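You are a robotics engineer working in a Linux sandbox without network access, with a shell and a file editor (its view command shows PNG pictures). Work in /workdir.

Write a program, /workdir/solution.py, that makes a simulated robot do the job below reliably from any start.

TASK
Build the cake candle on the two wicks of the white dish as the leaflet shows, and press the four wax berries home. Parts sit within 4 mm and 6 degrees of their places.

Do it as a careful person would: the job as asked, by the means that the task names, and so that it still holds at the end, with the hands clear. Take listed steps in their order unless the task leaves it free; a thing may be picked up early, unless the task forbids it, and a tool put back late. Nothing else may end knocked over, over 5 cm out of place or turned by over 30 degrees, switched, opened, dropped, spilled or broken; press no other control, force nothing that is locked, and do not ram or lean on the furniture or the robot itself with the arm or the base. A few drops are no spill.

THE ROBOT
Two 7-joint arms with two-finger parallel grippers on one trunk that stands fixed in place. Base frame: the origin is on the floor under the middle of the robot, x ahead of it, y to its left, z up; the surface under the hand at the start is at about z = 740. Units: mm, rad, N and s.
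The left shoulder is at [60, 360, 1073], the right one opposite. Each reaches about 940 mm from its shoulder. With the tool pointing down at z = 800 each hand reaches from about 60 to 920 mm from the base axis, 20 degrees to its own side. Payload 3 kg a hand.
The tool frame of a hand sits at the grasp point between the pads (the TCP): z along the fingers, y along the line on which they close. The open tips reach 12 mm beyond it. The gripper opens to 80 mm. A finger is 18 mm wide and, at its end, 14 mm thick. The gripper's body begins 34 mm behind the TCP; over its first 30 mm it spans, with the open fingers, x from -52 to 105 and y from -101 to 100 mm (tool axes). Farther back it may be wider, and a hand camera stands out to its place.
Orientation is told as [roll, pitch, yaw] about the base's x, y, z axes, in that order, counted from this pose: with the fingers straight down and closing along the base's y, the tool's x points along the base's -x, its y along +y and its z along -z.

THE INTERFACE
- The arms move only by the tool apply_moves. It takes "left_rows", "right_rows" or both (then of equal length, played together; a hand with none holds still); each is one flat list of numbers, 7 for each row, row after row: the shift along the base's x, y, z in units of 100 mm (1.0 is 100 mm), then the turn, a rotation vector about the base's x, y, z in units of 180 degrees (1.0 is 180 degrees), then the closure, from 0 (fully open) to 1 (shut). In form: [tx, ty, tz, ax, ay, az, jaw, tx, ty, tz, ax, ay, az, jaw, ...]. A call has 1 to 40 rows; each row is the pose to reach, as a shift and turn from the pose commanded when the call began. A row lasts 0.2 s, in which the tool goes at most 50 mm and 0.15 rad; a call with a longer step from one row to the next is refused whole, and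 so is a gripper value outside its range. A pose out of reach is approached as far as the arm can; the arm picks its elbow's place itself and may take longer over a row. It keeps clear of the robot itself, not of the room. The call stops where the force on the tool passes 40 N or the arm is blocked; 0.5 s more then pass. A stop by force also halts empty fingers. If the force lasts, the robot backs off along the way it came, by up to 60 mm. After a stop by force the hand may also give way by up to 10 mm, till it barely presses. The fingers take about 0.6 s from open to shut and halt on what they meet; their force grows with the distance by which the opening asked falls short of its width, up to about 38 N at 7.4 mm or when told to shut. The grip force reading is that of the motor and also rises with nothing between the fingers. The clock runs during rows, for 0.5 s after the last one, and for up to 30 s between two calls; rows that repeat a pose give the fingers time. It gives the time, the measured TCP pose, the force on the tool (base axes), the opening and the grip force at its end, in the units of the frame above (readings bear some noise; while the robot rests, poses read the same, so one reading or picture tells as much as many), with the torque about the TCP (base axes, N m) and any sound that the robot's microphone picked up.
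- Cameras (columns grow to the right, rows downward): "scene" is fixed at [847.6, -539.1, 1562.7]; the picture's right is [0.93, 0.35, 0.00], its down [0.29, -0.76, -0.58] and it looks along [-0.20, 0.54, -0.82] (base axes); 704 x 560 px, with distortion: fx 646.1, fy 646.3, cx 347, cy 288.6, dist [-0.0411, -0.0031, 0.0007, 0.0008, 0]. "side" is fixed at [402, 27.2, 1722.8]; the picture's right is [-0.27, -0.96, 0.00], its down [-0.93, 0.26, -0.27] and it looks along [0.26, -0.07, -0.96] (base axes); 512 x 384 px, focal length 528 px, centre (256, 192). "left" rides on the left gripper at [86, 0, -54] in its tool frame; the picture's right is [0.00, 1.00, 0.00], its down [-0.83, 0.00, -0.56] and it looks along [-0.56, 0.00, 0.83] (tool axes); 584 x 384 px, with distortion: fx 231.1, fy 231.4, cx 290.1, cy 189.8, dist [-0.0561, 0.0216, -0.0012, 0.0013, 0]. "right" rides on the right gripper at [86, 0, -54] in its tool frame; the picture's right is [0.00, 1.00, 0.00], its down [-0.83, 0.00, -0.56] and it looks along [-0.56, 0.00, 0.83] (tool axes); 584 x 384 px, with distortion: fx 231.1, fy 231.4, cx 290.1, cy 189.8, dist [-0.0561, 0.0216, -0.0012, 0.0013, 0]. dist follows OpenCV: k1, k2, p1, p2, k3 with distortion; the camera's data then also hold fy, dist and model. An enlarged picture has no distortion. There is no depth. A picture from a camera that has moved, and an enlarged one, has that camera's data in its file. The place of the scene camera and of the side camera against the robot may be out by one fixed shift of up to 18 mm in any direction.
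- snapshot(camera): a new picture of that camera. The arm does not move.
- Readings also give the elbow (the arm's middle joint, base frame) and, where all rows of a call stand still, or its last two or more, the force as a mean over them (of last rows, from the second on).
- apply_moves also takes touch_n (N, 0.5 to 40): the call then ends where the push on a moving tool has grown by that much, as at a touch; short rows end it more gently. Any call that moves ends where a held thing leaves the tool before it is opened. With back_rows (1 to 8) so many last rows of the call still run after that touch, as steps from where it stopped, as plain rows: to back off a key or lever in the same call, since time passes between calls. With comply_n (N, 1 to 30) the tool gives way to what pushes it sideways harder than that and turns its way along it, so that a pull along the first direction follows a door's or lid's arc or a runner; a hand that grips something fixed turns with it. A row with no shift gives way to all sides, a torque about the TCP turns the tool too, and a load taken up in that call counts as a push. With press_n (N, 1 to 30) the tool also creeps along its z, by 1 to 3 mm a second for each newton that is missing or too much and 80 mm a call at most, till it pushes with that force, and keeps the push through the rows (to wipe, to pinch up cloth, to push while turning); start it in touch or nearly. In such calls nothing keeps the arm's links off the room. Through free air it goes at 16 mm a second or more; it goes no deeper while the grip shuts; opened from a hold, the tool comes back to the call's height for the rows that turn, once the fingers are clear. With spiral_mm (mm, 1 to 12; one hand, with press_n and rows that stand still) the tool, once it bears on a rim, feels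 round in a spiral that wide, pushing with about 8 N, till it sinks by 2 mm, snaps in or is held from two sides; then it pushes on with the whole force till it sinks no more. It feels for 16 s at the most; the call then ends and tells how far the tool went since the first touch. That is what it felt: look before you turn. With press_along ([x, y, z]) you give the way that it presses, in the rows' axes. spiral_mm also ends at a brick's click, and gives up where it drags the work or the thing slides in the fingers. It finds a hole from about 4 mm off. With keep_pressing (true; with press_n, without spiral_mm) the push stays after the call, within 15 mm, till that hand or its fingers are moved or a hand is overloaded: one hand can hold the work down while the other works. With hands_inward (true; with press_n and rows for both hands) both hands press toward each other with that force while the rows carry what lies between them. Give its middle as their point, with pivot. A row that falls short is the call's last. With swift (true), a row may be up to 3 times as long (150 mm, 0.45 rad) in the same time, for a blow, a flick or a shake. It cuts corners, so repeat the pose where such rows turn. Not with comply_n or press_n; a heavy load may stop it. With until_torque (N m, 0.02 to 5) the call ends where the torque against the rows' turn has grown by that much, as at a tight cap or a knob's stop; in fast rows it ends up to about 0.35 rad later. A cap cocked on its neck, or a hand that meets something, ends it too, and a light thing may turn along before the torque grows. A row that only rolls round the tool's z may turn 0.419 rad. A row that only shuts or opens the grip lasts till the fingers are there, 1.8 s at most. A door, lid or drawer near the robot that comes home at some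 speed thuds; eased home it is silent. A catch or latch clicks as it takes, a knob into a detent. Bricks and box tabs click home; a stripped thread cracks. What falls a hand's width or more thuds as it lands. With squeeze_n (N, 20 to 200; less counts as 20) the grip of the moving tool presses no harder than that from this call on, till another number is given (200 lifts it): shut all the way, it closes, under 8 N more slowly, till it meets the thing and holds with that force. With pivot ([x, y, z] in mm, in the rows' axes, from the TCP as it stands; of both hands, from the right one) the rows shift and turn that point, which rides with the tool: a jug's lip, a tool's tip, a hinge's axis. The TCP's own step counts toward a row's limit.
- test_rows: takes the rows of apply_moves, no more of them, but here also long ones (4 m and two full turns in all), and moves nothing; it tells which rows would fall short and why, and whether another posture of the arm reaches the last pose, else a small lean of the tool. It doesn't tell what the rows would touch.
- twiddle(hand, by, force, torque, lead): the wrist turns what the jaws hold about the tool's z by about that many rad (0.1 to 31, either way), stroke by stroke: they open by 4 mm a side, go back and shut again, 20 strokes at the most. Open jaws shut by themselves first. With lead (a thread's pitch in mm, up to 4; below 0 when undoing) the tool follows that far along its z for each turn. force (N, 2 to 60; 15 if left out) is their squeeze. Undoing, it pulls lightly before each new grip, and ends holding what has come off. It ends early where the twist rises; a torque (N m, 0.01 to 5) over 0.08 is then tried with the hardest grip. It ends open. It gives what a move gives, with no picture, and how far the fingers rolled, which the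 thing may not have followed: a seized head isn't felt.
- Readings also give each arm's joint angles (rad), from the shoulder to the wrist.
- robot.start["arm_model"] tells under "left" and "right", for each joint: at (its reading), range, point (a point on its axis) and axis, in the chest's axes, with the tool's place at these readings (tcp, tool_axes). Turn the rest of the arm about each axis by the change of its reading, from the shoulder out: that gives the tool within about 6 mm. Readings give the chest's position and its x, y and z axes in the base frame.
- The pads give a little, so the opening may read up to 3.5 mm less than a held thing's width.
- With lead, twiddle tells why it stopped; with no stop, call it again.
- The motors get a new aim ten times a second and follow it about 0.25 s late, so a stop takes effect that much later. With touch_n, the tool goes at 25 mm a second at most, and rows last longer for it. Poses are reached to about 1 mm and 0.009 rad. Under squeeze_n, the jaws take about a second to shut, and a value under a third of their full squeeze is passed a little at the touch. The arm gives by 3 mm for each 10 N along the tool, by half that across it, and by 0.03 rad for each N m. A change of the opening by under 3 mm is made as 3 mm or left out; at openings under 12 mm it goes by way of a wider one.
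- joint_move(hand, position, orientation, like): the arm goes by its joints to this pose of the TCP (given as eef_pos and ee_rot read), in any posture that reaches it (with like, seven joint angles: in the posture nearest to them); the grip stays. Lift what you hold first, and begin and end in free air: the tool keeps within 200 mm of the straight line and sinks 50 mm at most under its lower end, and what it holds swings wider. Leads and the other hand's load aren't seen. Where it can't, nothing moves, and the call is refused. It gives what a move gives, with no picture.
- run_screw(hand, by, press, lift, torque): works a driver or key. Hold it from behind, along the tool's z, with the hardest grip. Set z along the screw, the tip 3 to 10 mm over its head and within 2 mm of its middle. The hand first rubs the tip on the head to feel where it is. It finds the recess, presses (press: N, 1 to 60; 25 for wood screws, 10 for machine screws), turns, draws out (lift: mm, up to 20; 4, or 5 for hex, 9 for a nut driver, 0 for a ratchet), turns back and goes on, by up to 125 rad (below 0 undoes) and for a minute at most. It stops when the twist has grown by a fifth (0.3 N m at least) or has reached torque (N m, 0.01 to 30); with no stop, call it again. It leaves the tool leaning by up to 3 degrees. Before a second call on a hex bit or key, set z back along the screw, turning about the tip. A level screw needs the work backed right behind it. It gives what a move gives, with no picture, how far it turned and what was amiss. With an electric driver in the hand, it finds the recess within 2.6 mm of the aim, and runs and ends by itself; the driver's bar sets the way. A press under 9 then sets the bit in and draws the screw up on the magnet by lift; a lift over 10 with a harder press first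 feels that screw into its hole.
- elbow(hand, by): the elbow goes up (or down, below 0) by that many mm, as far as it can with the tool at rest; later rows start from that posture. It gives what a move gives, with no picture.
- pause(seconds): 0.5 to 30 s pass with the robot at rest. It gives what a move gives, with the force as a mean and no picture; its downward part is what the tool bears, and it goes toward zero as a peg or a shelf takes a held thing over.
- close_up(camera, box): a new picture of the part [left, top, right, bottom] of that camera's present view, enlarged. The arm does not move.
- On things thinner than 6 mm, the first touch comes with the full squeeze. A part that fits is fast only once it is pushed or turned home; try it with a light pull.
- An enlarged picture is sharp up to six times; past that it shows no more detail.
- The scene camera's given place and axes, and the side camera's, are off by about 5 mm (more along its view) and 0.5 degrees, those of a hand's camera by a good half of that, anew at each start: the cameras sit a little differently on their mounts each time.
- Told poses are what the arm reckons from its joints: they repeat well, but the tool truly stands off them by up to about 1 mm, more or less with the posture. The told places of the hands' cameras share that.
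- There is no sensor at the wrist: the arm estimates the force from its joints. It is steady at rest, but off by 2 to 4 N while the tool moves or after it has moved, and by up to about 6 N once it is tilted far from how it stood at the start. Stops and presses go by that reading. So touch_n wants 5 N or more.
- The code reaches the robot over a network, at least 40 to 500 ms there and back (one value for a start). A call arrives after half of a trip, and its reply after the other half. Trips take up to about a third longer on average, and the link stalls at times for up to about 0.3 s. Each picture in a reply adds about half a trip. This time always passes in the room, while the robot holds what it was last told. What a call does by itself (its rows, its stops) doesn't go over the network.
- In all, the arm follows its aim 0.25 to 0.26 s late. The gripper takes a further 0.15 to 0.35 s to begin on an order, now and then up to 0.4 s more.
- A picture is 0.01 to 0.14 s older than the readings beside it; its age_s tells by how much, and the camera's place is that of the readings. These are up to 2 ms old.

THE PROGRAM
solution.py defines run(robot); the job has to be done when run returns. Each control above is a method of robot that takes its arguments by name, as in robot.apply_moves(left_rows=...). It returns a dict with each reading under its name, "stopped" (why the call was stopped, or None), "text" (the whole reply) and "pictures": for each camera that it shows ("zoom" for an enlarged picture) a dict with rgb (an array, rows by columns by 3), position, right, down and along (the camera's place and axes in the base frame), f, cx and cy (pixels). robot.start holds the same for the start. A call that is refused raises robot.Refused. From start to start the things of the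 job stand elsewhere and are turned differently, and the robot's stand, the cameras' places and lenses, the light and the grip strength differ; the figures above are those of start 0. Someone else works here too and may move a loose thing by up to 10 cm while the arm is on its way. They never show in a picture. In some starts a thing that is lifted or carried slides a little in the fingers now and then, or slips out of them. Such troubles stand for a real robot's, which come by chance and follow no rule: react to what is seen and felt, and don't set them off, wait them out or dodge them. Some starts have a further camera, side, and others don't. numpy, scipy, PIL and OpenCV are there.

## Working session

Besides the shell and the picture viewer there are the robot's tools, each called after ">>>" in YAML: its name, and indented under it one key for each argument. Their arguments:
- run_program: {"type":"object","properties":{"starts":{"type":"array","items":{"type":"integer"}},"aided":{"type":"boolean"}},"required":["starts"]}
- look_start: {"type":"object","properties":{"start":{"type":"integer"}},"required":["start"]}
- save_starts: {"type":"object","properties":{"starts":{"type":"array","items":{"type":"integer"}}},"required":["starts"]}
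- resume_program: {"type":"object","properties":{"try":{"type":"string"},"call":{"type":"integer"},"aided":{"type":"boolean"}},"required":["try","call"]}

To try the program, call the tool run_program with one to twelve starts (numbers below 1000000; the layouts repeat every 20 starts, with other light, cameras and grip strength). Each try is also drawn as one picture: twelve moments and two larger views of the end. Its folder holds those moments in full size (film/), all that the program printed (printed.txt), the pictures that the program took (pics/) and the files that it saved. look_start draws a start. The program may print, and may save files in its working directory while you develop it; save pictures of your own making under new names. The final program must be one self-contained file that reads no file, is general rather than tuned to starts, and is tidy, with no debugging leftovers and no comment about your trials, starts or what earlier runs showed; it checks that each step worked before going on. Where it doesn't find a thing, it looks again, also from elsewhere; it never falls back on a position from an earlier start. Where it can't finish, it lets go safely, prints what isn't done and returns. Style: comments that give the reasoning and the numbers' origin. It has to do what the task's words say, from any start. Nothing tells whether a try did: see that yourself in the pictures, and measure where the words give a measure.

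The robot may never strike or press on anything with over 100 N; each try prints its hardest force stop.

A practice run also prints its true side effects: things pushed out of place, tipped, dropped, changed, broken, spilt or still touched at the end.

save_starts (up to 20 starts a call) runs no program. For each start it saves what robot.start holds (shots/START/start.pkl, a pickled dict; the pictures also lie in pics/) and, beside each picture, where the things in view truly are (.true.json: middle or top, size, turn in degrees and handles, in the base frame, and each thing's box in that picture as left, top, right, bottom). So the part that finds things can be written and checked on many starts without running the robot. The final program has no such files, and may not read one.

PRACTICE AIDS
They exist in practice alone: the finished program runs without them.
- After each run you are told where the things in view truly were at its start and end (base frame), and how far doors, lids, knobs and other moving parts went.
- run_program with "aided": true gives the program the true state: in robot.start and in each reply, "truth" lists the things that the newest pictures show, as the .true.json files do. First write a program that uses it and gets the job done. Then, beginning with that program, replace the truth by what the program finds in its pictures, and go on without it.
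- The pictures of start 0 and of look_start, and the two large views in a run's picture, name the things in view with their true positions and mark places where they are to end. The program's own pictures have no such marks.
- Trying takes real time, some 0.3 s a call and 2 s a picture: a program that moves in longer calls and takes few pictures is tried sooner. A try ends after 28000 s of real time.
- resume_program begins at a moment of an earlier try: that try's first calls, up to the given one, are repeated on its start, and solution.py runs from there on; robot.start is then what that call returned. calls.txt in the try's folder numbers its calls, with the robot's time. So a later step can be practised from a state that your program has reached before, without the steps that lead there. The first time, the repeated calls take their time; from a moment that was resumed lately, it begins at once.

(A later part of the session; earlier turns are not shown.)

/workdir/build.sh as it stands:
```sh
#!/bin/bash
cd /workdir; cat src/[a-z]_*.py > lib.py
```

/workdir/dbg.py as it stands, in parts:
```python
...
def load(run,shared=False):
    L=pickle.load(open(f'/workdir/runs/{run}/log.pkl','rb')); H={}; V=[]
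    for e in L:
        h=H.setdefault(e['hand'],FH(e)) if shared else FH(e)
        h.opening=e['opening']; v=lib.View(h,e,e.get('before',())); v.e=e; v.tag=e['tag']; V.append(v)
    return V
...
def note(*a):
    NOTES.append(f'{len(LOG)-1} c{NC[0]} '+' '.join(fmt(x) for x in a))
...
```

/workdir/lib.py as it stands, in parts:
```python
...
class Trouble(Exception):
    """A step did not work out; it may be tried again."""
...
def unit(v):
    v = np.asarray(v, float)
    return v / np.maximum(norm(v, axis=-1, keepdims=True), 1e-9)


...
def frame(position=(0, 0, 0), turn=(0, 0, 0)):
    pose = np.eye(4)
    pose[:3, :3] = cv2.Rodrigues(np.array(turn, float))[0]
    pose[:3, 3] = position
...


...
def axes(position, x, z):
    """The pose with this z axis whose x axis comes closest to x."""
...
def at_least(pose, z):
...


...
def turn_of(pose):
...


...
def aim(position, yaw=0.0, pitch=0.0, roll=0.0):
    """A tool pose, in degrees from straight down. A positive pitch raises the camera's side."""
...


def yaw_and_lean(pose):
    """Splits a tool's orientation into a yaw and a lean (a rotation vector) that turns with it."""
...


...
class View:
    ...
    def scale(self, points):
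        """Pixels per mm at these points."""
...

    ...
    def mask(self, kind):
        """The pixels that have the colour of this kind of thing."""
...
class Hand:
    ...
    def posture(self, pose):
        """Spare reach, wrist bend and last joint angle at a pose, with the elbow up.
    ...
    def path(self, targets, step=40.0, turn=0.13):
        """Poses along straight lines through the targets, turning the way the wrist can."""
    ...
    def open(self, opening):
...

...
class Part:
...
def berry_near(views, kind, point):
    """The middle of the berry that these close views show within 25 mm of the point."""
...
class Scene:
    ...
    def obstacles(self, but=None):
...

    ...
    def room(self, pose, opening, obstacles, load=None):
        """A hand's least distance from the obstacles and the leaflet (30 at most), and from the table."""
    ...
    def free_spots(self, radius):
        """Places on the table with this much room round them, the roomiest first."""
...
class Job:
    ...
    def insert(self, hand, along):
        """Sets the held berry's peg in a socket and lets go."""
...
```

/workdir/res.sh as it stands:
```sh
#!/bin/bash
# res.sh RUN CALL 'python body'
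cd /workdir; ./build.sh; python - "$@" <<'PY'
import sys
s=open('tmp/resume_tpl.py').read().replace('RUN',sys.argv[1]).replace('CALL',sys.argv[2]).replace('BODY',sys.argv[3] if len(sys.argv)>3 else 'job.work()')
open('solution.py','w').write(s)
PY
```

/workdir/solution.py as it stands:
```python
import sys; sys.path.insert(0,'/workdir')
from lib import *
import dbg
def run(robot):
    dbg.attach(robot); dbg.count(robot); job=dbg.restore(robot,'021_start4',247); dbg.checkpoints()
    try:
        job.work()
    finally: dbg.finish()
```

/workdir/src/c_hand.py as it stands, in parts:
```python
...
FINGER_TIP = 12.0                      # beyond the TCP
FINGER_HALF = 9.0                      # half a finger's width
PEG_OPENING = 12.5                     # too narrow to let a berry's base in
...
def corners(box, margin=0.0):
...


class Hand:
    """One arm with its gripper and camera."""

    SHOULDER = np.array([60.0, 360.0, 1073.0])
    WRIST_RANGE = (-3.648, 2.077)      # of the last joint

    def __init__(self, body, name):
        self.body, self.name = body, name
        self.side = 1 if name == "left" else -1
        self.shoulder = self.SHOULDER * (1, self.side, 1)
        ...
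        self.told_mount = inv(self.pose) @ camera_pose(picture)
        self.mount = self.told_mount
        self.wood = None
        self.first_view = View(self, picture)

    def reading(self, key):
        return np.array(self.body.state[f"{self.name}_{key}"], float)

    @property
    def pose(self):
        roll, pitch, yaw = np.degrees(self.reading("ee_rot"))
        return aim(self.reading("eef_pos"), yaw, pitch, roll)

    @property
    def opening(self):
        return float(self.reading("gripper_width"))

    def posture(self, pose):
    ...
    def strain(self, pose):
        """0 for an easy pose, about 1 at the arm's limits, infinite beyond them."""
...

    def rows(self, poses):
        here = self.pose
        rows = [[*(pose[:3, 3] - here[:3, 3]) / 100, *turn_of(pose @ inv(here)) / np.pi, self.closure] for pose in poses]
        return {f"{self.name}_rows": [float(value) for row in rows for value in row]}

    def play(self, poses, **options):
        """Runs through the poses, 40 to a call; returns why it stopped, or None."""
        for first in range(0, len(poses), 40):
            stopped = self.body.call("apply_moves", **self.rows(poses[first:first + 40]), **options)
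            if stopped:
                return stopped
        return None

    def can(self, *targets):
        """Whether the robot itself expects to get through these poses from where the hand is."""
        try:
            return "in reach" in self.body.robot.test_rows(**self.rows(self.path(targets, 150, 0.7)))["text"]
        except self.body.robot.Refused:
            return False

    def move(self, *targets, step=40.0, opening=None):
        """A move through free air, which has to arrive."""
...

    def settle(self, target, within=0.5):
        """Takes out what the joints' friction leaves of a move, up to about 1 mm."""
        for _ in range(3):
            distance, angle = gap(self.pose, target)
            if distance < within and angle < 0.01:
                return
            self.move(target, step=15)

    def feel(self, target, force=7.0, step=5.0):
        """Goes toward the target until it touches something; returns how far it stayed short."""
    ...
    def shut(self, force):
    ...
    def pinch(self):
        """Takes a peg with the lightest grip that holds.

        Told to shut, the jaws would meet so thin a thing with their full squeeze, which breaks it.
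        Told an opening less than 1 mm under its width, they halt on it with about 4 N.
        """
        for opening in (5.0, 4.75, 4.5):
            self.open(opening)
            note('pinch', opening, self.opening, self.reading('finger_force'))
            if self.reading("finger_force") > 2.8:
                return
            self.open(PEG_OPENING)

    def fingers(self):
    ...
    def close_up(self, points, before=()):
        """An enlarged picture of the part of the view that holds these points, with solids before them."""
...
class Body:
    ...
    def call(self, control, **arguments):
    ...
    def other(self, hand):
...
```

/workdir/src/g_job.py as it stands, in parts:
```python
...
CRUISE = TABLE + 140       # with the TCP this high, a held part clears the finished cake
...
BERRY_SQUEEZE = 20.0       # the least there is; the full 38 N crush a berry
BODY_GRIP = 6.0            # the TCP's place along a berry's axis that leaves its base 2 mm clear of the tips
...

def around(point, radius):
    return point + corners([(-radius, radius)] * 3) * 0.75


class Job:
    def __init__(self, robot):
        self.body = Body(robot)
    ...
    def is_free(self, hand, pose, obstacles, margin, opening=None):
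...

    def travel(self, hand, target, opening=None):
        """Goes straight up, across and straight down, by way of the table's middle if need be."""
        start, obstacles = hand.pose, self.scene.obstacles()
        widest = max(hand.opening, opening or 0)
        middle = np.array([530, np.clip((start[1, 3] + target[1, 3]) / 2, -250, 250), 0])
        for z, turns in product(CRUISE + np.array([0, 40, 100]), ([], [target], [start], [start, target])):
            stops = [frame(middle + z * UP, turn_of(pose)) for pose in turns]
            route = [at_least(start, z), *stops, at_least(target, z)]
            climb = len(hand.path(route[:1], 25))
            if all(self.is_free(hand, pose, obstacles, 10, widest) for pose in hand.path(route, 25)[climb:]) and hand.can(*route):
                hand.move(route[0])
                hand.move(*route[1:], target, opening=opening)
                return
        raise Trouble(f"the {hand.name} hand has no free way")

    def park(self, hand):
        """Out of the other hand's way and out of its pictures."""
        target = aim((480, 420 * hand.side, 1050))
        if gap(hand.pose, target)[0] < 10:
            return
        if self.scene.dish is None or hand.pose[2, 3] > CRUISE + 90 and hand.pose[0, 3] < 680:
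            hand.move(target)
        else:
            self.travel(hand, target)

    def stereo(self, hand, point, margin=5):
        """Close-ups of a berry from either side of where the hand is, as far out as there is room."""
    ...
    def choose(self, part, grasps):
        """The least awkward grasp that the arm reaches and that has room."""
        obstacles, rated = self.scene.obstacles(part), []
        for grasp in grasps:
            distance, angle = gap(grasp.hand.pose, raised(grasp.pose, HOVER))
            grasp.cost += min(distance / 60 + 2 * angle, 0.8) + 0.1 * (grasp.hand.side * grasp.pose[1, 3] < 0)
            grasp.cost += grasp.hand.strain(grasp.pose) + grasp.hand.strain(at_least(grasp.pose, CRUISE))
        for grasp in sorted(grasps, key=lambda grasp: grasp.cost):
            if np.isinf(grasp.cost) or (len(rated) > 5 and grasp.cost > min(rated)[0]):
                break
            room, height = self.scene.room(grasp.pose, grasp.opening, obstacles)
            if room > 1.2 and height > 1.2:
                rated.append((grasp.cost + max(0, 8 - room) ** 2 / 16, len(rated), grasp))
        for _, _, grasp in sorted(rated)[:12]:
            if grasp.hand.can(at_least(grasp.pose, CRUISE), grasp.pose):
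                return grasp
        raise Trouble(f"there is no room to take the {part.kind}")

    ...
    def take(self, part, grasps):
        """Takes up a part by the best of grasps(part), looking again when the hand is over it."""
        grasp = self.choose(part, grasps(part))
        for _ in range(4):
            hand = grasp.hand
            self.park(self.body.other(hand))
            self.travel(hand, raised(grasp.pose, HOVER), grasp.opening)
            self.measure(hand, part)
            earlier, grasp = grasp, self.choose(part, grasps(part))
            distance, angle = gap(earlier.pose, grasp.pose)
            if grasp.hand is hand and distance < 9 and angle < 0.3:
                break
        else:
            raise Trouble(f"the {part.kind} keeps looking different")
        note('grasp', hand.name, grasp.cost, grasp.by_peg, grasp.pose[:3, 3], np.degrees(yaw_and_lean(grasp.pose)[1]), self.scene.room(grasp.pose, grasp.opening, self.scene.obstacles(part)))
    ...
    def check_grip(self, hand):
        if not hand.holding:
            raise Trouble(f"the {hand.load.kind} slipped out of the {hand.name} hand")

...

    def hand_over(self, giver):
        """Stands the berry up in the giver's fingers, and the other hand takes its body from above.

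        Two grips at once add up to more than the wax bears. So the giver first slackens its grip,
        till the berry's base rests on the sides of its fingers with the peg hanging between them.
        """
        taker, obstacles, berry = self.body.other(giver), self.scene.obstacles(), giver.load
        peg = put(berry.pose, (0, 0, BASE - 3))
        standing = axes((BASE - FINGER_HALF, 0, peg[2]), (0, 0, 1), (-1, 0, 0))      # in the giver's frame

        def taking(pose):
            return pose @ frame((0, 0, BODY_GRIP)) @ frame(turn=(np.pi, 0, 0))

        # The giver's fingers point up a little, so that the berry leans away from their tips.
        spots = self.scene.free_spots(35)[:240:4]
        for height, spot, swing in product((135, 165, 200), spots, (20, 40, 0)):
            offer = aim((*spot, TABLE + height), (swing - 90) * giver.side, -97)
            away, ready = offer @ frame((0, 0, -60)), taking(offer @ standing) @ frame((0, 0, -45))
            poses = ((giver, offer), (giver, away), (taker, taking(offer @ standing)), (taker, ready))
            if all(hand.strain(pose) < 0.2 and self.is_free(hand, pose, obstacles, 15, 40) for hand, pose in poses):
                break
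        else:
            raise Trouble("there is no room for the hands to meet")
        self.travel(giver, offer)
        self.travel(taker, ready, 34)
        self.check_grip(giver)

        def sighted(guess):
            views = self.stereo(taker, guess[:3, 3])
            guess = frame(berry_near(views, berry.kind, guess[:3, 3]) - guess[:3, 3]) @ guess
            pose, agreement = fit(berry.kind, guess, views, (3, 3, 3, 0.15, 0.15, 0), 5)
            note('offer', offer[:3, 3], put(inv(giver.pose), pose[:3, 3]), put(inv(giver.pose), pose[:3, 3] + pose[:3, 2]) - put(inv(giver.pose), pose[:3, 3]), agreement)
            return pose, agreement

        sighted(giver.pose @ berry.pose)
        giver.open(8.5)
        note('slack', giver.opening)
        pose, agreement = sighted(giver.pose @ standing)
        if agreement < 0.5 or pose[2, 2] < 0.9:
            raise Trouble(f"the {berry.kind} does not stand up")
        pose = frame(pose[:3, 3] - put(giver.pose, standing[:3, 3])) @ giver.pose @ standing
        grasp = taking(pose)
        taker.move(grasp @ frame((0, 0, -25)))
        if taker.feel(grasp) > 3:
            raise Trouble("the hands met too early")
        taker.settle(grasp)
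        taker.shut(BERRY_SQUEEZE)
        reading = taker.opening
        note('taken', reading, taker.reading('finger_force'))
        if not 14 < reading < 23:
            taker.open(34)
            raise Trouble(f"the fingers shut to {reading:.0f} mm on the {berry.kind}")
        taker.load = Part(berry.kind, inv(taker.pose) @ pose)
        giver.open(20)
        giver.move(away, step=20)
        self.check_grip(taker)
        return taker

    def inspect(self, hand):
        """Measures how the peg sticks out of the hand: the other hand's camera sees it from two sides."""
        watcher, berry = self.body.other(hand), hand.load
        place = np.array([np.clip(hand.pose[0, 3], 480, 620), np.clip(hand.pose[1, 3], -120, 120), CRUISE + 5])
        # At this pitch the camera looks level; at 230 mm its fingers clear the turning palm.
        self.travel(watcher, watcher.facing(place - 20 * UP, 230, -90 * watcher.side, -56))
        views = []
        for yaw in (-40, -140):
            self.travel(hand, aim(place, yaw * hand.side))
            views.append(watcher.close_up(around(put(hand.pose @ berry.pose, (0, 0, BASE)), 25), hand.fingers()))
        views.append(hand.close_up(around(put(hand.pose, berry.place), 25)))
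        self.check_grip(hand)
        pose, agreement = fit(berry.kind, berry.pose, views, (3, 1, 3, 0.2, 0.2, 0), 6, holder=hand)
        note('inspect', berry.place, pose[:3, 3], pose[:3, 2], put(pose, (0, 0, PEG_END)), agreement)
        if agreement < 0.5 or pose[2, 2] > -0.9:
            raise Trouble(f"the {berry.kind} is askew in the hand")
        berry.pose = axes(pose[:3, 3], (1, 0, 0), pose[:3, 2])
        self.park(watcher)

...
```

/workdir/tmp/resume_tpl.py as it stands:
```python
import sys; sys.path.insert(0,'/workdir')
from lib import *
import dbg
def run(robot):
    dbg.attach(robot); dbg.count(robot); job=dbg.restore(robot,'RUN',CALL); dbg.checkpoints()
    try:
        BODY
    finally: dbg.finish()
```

```bash
cd /workdir; cut -c1-330 runs/026_start4/notes.txt | grep -v " press "
```

```text
-1 c247 >> add_berry 13.0 blackberry
-1 c248 CANNOT left hand would fall short: row 3, 4, 5 (row 3: the arm would meet the other arm; short by 43.0 mm and 0.07 rad; another posture of the arm reaches the last pose)
-1 c249 CANNOT left hand would fall short: row 4, 5, 6, 7 (row 4: the arm would meet the other arm; short by 63.0 mm and 0.436 rad; another posture of the arm reaches the last pose)
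-1 c250 CANNOT left hand would fall short: row 3, 4, 5 (row 3: the arm would meet the other arm; short by 43.0 mm and 0.087 rad; another posture of the arm reaches the last pose)
-1 c251 CANNOT left hand would fall short: row 3, 4, 5 (row 3: the arm would meet the other arm; short by 43.0 mm and 0.052 rad; another posture of the arm reaches the last pose)
-1 c252 CANNOT left hand would fall short: row 4, 5, 6, 7 (row 4: the arm would meet the other arm; short by 62.0 mm and 0.419 rad; another posture of the arm reaches the last pose)
1 c261 measure blackberry [430.4 -124.1 749.6] [0.94 2.78] 87.2 0.84
3 c270 measure blackberry [430.3 -124.0 750.1] [0.53 0.03] 87.6 0.86
3 c271 grasp right 0.70 True [435.5 -142.9 754.3] [-0.00 -2.38 0.00] [30.0 1.96]
3 c276 pinch 5.00 5.00 3.90
3 c276 shut 5.00 3.90
3 c277 >> hand_over right
5 c288 offer [480.0 0.00 905.0] [-19.7 -0.27 5.48] [-1.00 0.01 0.02] 0.93
5 c290 slack 8.30
7 c295 offer [480.0 0.00 905.0] [-17.1 -0.41 5.94] [-1.00 0.01 0.03] 0.92
7 c302 taken 17.6 18.6
7 c305 >> insert left 13.0
10 c317 inspect [0.03 0.28 5.82] [0.53 0.07 5.09] [0.08 -0.01 -1.00] [-0.75 0.16 21.8] 0.70
11 c324 icing [0.56 0.41 0.40] 0.98
12 c325 socket [-0.08 0.57 -0.60] 24.5
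12 c331 insert 1.32 [-1.10 2.60 3.10] 18.0
12 c333 >> press_home 13.0 blackberry
13 c337 icing [0.77 -0.63 0.39] 0.99
14 c338 stands [-0.13 0.69 0.98] 0.76
14 c342 touch 4.24 [647.7 -9.00 854.8] [-1.80 3.10 0.40]
14 c347 SOUND [heard: snap]
14 c347 keys {'heard': 'snap'}
14 c349 >> add_berry -48.0 strawberry
16 c358 measure strawberry [561.9 59.4 750.3] [0.99 0.05] 108.8 0.87
16 c359 grasp left 4.24 False [562.0 59.0 754.8] [0.00 0.00 0.00] [11.5 2.79]
16 c366 shut 19.4 18.9
16 c375 CANNOT right hand would fall short: row 3, 4 (row 3: the arm would meet the other arm; short by 137.0 mm and 0.262 rad; no clear posture reaches the last pose from here)
16 c376 CANNOT left hand would fall short: row 6, 7 (row 6: joint 2, 7 at its end (1 is at the shoulder); short by 1.0 mm and 0.419 rad; another posture of the arm reaches the last pose)
16 c377 CANNOT right hand would fall short: row 3, 4 (row 3: the arm would meet the other arm; short by 138.0 mm and 0.262 rad; no clear posture reaches the last pose from here)
16 c378 CANNOT right hand would fall short: row 3, 4 (row 3: the arm would meet the other arm; short by 141.0 mm and 0.279 rad; no clear posture reaches the last pose from here)
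16 c379 CANNOT right hand would fall short: row 3, 4 (row 3: the arm would meet the other arm; short by 132.0 mm and 0.262 rad; no clear posture reaches the last pose from here)
16 c380 CANNOT left hand would fall short: row 6, 7 (row 6: joint 2, 7 at its end (1 is at the shoulder); short by 1.0 mm and 0.436 rad; another posture of the arm reaches the last pose)
16 c380 TROUBLE there is no room to take the strawberry
26 c407 slab dish 0.88 [645.0 -21.0]
26 c407 >> add_berry -48.0 strawberry
28 c416 measure strawberry [683.9 -139.1 750.2] [1.09 3.09] 116.4 0.89
28 c417 CANNOT right hand would fall short: row 6, 7 (row 6: joint 2, 7 at its end (1 is at the shoulder); short by 2.0 mm and 0.908 rad; another posture of the arm reaches the last pose)
28 c418 CANNOT right hand would fall short: row 6, 7 (row 6: joint 2, 7 at its end (1 is at the shoulder); short by 2.0 mm and 0.908 rad; another posture of the arm reaches the last pose)
28 c419 CANNOT right hand would fall short: row 6, 7 (row 6: joint 2, 7 at its end (1 is at the shoulder); short by 2.0 mm and 0.838 rad; another posture of the arm reaches the last pose)
28 c420 CANNOT right hand would fall short: row 6, 7 (row 6: joint 2, 7 at its end (1 is at the shoulder); short by 2.0 mm and 0.908 rad; another posture of the arm reaches the last pose)
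28 c421 CANNOT right hand would fall short: row 6, 7 (row 6: joint 2, 7 at its end (1 is at the shoulder); short by 2.0 mm and 0.977 rad; another posture of the arm reaches the last pose)
28 c422 CANNOT right hand would fall short: row 6, 7 (row 6: joint 2, 7 at its end (1 is at the shoulder); short by 2.0 mm and 0.977 rad; another posture of the arm reaches the last pose)
28 c422 TROUBLE there is no room to take the strawberry
38 c449 slab dish 0.89 [645.0 -21.0]
38 c449 >> add_berry -48.0 strawberry
40 c458 measure strawberry [683.8 -139.0 749.9] [0.72 3.13] 116.4 0.90
42 c467 measure strawberry [683.6 -139.4 751.0] [1.12 0.02] 117.7 0.91
42 c468 grasp right 0.09 True [673.4 -128.6 764.4] [-0.00 27.7 0.00] [7.91 9.59]
42 c475 pinch 5.00 5.00 2.50
42 c479 pinch 4.75 5.00 2.60
42 c483 pinch 4.50 5.00 3.00
42 c483 shut 5.00 3.00
42 c484 >> hand_over right
42 c484 TROUBLE the right hand has no free way
```

```bash
cd /workdir; cat > tmp/d5.py <<'EOF'
import sys; sys.path.insert(0,'/workdir'); sys.path.insert(0,'/workdir/tmp')
from lib import *
import dbg,pickle
for run,i in(('026_start4',4),('021_start4',2)):
    L=pickle.load(open(f'runs/{run}/log.pkl','rb')); print({k:v for k,v in L[i]['state'].items() if 'angles' in k or 'elbow' in k})
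job=pickle.load(open('runs/026_start4/state_484.pkl','rb')); h=job.hands[1]
print([j['range'] for j in pickle.load(open('shots/0/start.pkl','rb'))['arm_model']['left']['joints']])
offer=aim((480,0,905),70,-97); ob=job.scene.obstacles()
for p in h.path([at_least(h.pose,980),at_least(offer,980)],25)[8::2]: print(np.round(p[:3,3]),np.round(np.degrees(yaw_and_lean(p)[0])),np.round(np.degrees(yaw_and_lean(p)[1][1])),np.round(h.posture(p),2),job.scene.room(p,10,ob,h.load))
EOF
python tmp/d5.py
```

```text
{'left_joint angles': [-0.222, 0.194, 1.063, 2.199, -0.349, 0.937, -0.862], 'left_elbow': [173.8, 311.8, 1375.2], 'right_joint angles': [0.321, 0.442, 0.12, 2.484, 2.346, 1.499, -3.016], 'right_elbow': [254.9, -285.1, 1324.0]}
{'left_joint angles': [-0.031, 0.497, 0.45, 2.466, 2.272, 1.393, -3.117], 'left_elbow': [276.8, 330.9, 1315.0], 'right_joint angles': [0.724, 0.264, -0.005, 1.977, -0.141, 0.953, -1.114], 'right_elbow': [181.2, -253.1, 1357.0]}Traceback (most recent call last):
  File "/workdir/tmp/d5.py", line 7, in <module>
    print([j['range'] for j in pickle.load(open('shots/0/start.pkl','rb'))['arm_model']['left']['joints']])
                               ~~~~~~~~~~~~~~~~~~~~~~~~~~~~~~~~~~~~~~~~~~~~~~~~~~~~~~~~~~~~~~~~^^^^^^^^^^
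KeyError: 'joints'
```

```bash
cd /workdir; sed -i "s/print(\[j\['range'\].*/am=pickle.load(open('shots\/0\/start.pkl','rb'))['arm_model']['left']; print({k:(v if k!='x' else 0) for k,v in am.items() if k in('range','at')} or list(am))/" tmp/d5.py; python tmp/d5.py | tail -16 | cut -c1-260
```

```text
[ 656. -117.  980.] -36.0 16.0 [116.2    1.22   0.85] (np.float64(30.0), np.float64(216.06044270361758))
[ 644. -109.  980.] -29.0 9.0 [137.54   1.11   0.82] (np.float64(30.0), np.float64(220.02571954248742))
[ 633. -101.  980.] -22.0 1.0 [163.06   0.97   0.8 ] (np.float64(30.0), np.float64(224.33834752553582))
[621. -94. 980.] -15.0 -6.0 [191.65   0.82   0.79] (np.float64(30.0), np.float64(225.46309331420093))
[609. -86. 980.] -8.0 -14.0 [221.75   0.65   0.8 ] (np.float64(30.0), np.float64(226.10879998669827))
[597. -78. 980.] -1.0 -21.0 [251.     0.47   0.84] (np.float64(30.0), np.float64(225.52424791535987))
[586. -70. 980.] 6.0 -29.0 [274.9    0.29   0.96] (np.float64(30.0), np.float64(225.12491860107684))
[574. -62. 980.] 13.0 -36.0 [2.7687e+02 1.4000e-01 1.2100e+00] (np.float64(30.0), np.float64(215.32006998705447))
[562. -55. 980.] 20.0 -44.0 [2.2519e+02 1.1000e-01 1.3000e+00] (np.float64(30.0), np.float64(200.74774908409415))
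[550. -47. 980.] 27.0 -52.0 [ 2.3886e+02  8.0000e-02 -3.5600e+00] (np.float64(30.0), np.float64(186.85812785505618))
[539. -39. 980.] 35.0 -59.0 [ 2.6662e+02  2.6000e-01 -3.1100e+00] (np.float64(30.0), np.float64(173.89286625226248))
[527. -31. 980.] 42.0 -67.0 [298.97   0.48  -2.97] (np.float64(30.0), np.float64(162.07754267153166))
[515. -23. 980.] 49.0 -74.0 [326.52   0.71  -2.91] (np.float64(30.0), np.float64(151.61772924325328))
[503. -16. 980.] 56.0 -82.0 [345.88   0.95  -2.88] (np.float64(30.0), np.float64(142.69541519297888))
[492.  -8. 980.] 63.0 -89.0 [355.14   1.19  -2.87] (np.float64(30.0), np.float64(135.46584049920716))
[480.   0. 980.] 70.0 -97.0 [353.72   1.42  -2.88] (np.float64(30.0), np.float64(125.91123726184424))
```

```bash
cd /workdir; python - <<'EOF'
p='src/c_hand.py'; s=open(p).read()
a=s.index('    def rows(self, poses):'); b=s.index('    def can(self')
s=s[:a]+'''    def rows(self, poses):
        here, rows, last = self.pose, [], np.zeros(3)
        for pose in poses:
            turn = turn_of(pose @ inv(here))
            last = min(turn, turn - 2 * np.pi * unit(turn), key=lambda way: norm(way - last))    # on past half a turn
            rows += [*(pose[:3, 3] - here[:3, 3]) / 100, *last / np.pi, self.closure]
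        return {f"{self.name}_rows": [float(value) for value in rows]}

    def play(self, poses, **options):
        """Runs through the poses, under half a turn to a call; returns why it stopped, or None."""
        for first in range(0, len(poses), 22):
            stopped = self.body.call("apply_moves", **self.rows(poses[first:first + 22]), **options)
            if stopped:
                return stopped
        return None

'''+s[b:]
a=s.index('    @property\n    def holding'); b=s.index('    def settle(')
s=s[:a]+'''    def is_holding(self):
        """Empty jaws that were told to shut read under 1 mm. A pinch is too light to feel, so it is looked at."""
        if self.load is None or self.opening < 2:
            return False
        if self.reading("finger_force") > 2.5:
            return True
        view = self.close_up(around(put(self.pose, self.load.place), 25))
        return view.mask(self.load.kind).sum() / view.scale(self.pose[:3, 3]) ** 2 > 30        # square mm

'''+s[b:]
s=s.replace('''            if self.reading("finger_force") > 2.8:
                return
            self.open(PEG_OPENING)
''','''            if self.reading("finger_force") > 2:
                return
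            self.open(PEG_OPENING)
''').replace("(5.0, 4.75, 4.5)","(4.9, 4.7, 4.5)")
s=s.replace('''class Hand:
''','''def around(point, radius):
    return point + corners([(-radius, radius)] * 3) * 0.75


class Hand:
''')
open(p,'w').write(s)

p='src/g_job.py'; s=open(p).read()
s=s.replace('''def around(point, radius):
    return point + corners([(-radius, radius)] * 3) * 0.75


''','')
s=s.replace("hand.holding","hand.is_holding()")
a=s.index('    def travel(self'); b=s.index('    def park(self')
s=s[:a]+'''    def travel(self, hand, target, opening=None):
        """Goes straight up, across and straight down, by the way that strains the arm least."""
        start, obstacles = hand.pose, self.scene.obstacles()
        widest = max(hand.opening, opening or 0)
        middle = (530, np.clip((start[1, 3] + target[1, 3]) / 2, -250, 250), CRUISE)

        def stops(pose):
            """Between both ends the hand may stand upright, or turn over the table's middle."""
            upright = aim(pose[:3, 3], np.degrees(yaw_and_lean(pose)[0]))
            return [], [upright], [frame(middle, turn_of(pose))], [frame(middle, turn_of(upright))]

        def effort(way):
            return 0.15 * len(way) + max(hand.strain(pose) for pose in hand.path([at_least(pose, CRUISE) for pose in way], 60, 0.2))

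        ways = [[start, *first, *second, target] for first, second in product(stops(start), stops(target))]
        for way, z in product(sorted(ways, key=effort), CRUISE + np.array([0, 40, 100])):
            route = [at_least(pose, z) for pose in way]
            climb = len(hand.path(route[:1], 25))
            if all(self.is_free(hand, pose, obstacles, 10, widest) for pose in hand.path(route, 25)[climb:]) and hand.can(*route):
                hand.move(route[0])
                hand.move(*route[1:], target, opening=opening)
                return
        raise Trouble(f"the {hand.name} hand has no free way")

'''+s[b:]
s=s.replace('''            if grasp.hand.can(at_least(grasp.pose, CRUISE), grasp.pose):
''','''            self.park(self.body.other(grasp.hand))
            if grasp.hand.can(at_least(grasp.pose, CRUISE), grasp.pose):
''')
s=s.replace('''            hand = grasp.hand
            self.park(self.body.other(hand))
''','''            hand = grasp.hand
''')
a=s.index('    def hand_over(self, giver):'); b=s.index('    def inspect(self, hand):')
s=s[:a]+'''    def hand_over(self, giver):
        """Stands the berry up in the giver's fingers, and the other hand takes its body from above.

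        Two grips at once add up to more than the wax bears. So the giver first slackens its grip,
        till the berry's base rests on the sides of its fingers with the peg hanging between them.
        """
        taker, obstacles, berry = self.body.other(giver), self.scene.obstacles(), giver.load

        def standing():
            """The berry's pose in the giver's frame once it rests there."""
            return axes((BASE - FINGER_HALF, 0, put(berry.pose, (0, 0, BASE))[2]), (0, 0, 1), (-1, 0, 0))

        def taking(offer):
            return offer @ standing() @ frame((0, 0, BODY_GRIP)) @ frame(turn=(np.pi, 0, 0))

        def sight():
            guess = giver.pose @ berry.pose
            views = self.stereo(taker, guess[:3, 3])
            guess[:3, 3] = berry_near(views, berry.kind, guess[:3, 3])
            pose, agreement = fit(berry.kind, guess, views, (3, 3, 3, 0.15, 0.15, 0), 5)
            berry.pose = inv(giver.pose) @ pose
            note('offer', offer[:3, 3], berry.place, berry.pose[:3, 2], agreement)
            if agreement < 0.5 or berry.pose[0, 2] > -0.87 or standing()[2, 3] > FINGER_TIP - 2:
                raise Trouble(f"the {berry.kind} has shifted in the fingers")

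        # The giver's fingers point up a little, so that the berry leans away from their tips.
        for height, spot, swing in product((135, 165, 200), self.scene.free_spots(35)[:240:4], (10, 0, 25)):
            offer = aim((*spot, TABLE + height), (swing - 90) * giver.side, -97)
            away, ready = offer @ frame((0, 0, -60)), taking(offer) @ frame((0, 0, -45))
            poses = ((giver, offer), (giver, away), (taker, taking(offer)), (taker, ready))
            if all(hand.strain(pose) < 0.2 and self.is_free(hand, pose, obstacles, 15, 40) for hand, pose in poses):
                break
        else:
            raise Trouble("there is no room for the hands to meet")
        self.travel(giver, offer)
        self.travel(taker, ready, 34)
        sight()
        giver.open(8.5)
        try:
            berry.pose = standing()
            sight()
            grasp = frame(put(giver.pose, berry.place) - put(giver.pose, standing()[:3, 3])) @ taking(giver.pose)
            taker.move(grasp @ frame((0, 0, -25)))
            if taker.feel(grasp) > 3:
                raise Trouble("the hands met too early")
            taker.settle(grasp)
            taker.shut(BERRY_SQUEEZE)
            note('taken', taker.opening, taker.reading('finger_force'))
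            if not 14 < taker.opening < 23:
                raise Trouble(f"the fingers shut to {taker.opening:.0f} mm on the {berry.kind}")
        except Trouble:
            taker.open(34)
            giver.pinch()
            giver.load = berry
            raise
        taker.load = Part(berry.kind, inv(taker.pose) @ giver.pose @ berry.pose)
        giver.open(20)
        giver.move(away, step=20)
        self.check_grip(taker)
        return taker

'''+s[b:]
open(p,'w').write(s)
EOF
./res.sh 026_start4 349
```

```text
(no output)
```

>>> resume_program:
  try: "026_start4"
  call: 349

```text
start 4: the program ran to its end; ended at 657 s after 225 calls; force stops 0; side effects: cc berry3 broken; picture: runs/027_start4/film.png
truly, at the start (base frame, mm): wicked cake dish middle [647.0, -22.0, 787.0], turned -91.0 degrees; brown wax sponge middle [771.0, 161.0, 747.0], turned -90.0 degrees; wax cream layer middle [521.0, -148.0, 745.0], turned -8.0 degrees; pink wax sponge middle [544.0, -253.0, 747.0], turned -27.0 degrees; wax cream layer middle [547.0, 174.0, 745.0], turned -85.0 degrees; yellow wax sponge middle [465.0, -7.0, 747.0], turned -63.0 degrees; green wax icing middle [708.0, -201.0, 746.0], turned -177.0 degrees; wax strawberry middle [561.0, 60.0, 750.0], turned 103.0 degrees; wax blackberry middle [634.0, 103.0, 749.0], turned 118.0 degrees; wax blackberry middle [432.0, -126.0, 749.0], turned -75.0 degrees; wax strawberry middle [684.0, -139.0, 750.0], turned 4.0 degrees; red tape gun middle [603.0, 326.0, 769.0], turned 0.0 degrees; brown carton right wall middle [570.0, 505.0, 744.0], turned to 2.0 degrees (shut 90.0, open 0.0); brown carton right bottom flap middle [490.0, 505.0, 744.0], turned to -0.0 degrees (shut 90.0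, open 0.0); brown carton right top flap middle [650.0, 505.0, 744.0], turned to -0.0 degrees (shut 90.0, open 0.0); brown carton back wall middle [570.0, 535.0, 750.0], turned to 178.0 degrees (shut 90.0, open 0.0)
truly, at the end (base frame, mm): wicked cake dish middle [647.0, -22.0, 787.0], turned -91.0 degrees; brown wax sponge middle [647.0, -21.0, 756.0], turned -90.0 degrees; wax cream layer middle [647.0, -23.0, 768.0], turned 90.0 degrees; pink wax sponge middle [647.0, -21.0, 780.0], turned -91.0 degrees; wax cream layer middle [647.0, -21.0, 792.0], turned -91.0 degrees; yellow wax sponge middle [647.0, -22.0, 804.0], turned -91.0 degrees; green wax icing middle [647.0, -22.0, 816.0], turned 89.0 degrees; wax strawberry middle [646.0, -70.0, 829.0], turned -136.0 degrees; wax blackberry middle [647.0, -35.0, 827.0], turned 85.0 degrees; wax blackberry middle [647.0, -9.0, 827.0], turned -89.0 degrees; wax strawberry middle [648.0, 26.0, 829.0], turned -131.0 degrees; brown carton right bottom flap middle [490.0, 505.0, 744.0], turned to -0.0 degrees (shut 90.0, open 0.0); brown carton back bottom flap middle [486.0, 535.0, 750.0], turned to 0.0 degrees (shut 90.0, open 0.0); brown carton right wall middle [570.0, 505.0, 744.0], turned to 2.0 degrees (shut 90.0, open 0.0); unwicked tin middle [620.0, -408.0, 753.0], turned -90.0 degrees; red tape gun middle [603.0, 326.0, 769.0], turned 0.0 degrees
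truly, parts that move: brown carton right wall turns from 90 (shut) to 0 (open) degrees: 2 at the start, 2 to 2 on the way, 2 at the end; brown carton right bottom flap turns from 90 (shut) to 0 (open) degrees: -0 at the start, -0 to -0 on the way, -0 at the end; brown carton right top flap turns from 90 (shut) to 0 (open) degrees: -0 at the start, -0 to -0 on the way, -0 at the end; brown carton back wall turns from 90 (shut) to 0 (open) degrees: 178 at the start, 178 to 178 on the way, 178 at the end; brown carton back bottom flap turns from 90 (shut) to 0 (open) degrees: 0 at the start, 0 to 0 on the way, 0 at the end
6 [(-13.0, 'blackberry'), (13.0, 'blackberry'), (-48.0, 'strawberry'), (48.0, 'strawberry')]
```

```bash
cd /workdir; cut -c1-250 runs/027_start4/notes.txt | grep -v " press "
```

```text
-1 c349 >> add_berry -48.0 strawberry
1 c358 measure strawberry [562.1 59.8 750.8] [1.31 0.05] 108.5 0.87
1 c359 grasp left 4.24 False [562.2 59.4 755.3] [0.00 0.00 0.00] [10.7 3.30]
1 c365 shut 19.4 18.4
3 c385 measure strawberry [479.7 -0.61 751.0] [0.36 0.06] 109.4 0.79
3 c386 grasp right 0.05 True [468.0 -12.4 762.2] [0.00 19.4 0.00] [30.0 7.88]
3 c392 pinch 4.90 5.40 3.00
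3 c392 shut 5.40 3.00
3 c393 >> hand_over right
5 c405 offer [480.0 0.00 905.0] [-21.2 0.10 6.32] [-1.00 -0.01 0.00] 0.98
7 c412 offer [480.0 0.00 905.0] [-18.1 -0.09 5.88] [-1.00 -0.00 0.01] 0.98
7 c416 taken 18.7 18.4
7 c419 >> insert left -48.0
10 c431 inspect [-0.43 0.16 6.43] [-0.42 0.12 6.63] [-0.01 -0.00 -1.00] [-0.32 0.19 23.4] 0.87
10 c432 CANNOT right hand would fall short: row 3 (row 3: the arm would meet the other arm; short by 0.0 mm and 0.175 rad; another posture of the arm reaches the last pose)
10 c433 CANNOT right hand would fall short: row 3 (row 3: the arm would meet the other arm; short by 0.0 mm and 0.175 rad; another posture of the arm reaches the last pose)
11 c440 icing [0.35 -1.45 0.99] 0.94
12 c441 socket [0.66 0.19 -0.60] 24.7
12 c447 insert 1.32 [-1.20 -0.40 3.60] 19.1
12 c449 >> press_home -48.0 strawberry
13 c453 icing [0.40 -1.40 0.75] 0.92
14 c454 stands [1.52 1.34 0.99] 0.94
14 c458 touch 4.93 [647.4 -71.7 858.8] [-0.70 0.80 0.90]
14 c462 SOUND [heard: snap]
14 c462 keys {'heard': 'snap'}
14 c464 >> add_berry 48.0 strawberry
16 c476 measure strawberry [683.5 -138.5 749.5] [0.75 3.12] 115.1 0.90
18 c486 measure strawberry [683.8 -139.9 750.6] [1.79 0.04] 117.5 0.86
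18 c487 grasp right 0.64 True [672.8 -129.7 764.0] [9.22 27.6 0.00] [11.1 6.12]
18 c491 pinch 4.90 5.00 0.90
18 c495 pinch 4.70 4.70 2.70
18 c495 shut 4.70 2.70
18 c496 >> hand_over right
20 c508 offer [480.0 0.00 905.0] [-20.7 -0.00 6.47] [-0.99 0.00 -0.10] 0.93
22 c515 offer [480.0 0.00 905.0] [-17.2 -0.31 5.67] [-1.00 0.00 -0.08] 0.95
22 c520 taken 17.3 18.6
22 c523 >> insert left 48.0
25 c535 inspect [-0.24 -0.54 6.47] [-0.06 0.09 5.93] [-0.01 0.00 -1.00] [0.17 0.06 22.7] 0.88
25 c536 CANNOT right hand would fall short: row 3 (row 3: the arm would meet the other arm; short by 0.0 mm and 0.314 rad; another posture of the arm reaches the last pose)
25 c537 CANNOT right hand would fall short: row 3 (row 3: the arm would meet the other arm; short by 0.0 mm and 0.244 rad; another posture of the arm reaches the last pose)
26 c545 icing [-0.07 -0.59 0.70] 0.97
27 c546 socket [0.92 -0.16 -0.60] 24.4
27 c552 insert 1.12 [-0.50 1.00 3.10] 17.3
27 c554 >> press_home 48.0 strawberry
28 c558 icing [-0.05 -1.22 0.66] 1.00
29 c559 stands [1.58 1.40 1.01] 0.84
29 c563 touch 4.85 [648.6 24.4 858.7] [1.10 -0.20 -0.20]
29 c567 SOUND [heard: snap]
29 c567 keys {'heard': 'snap'}
```

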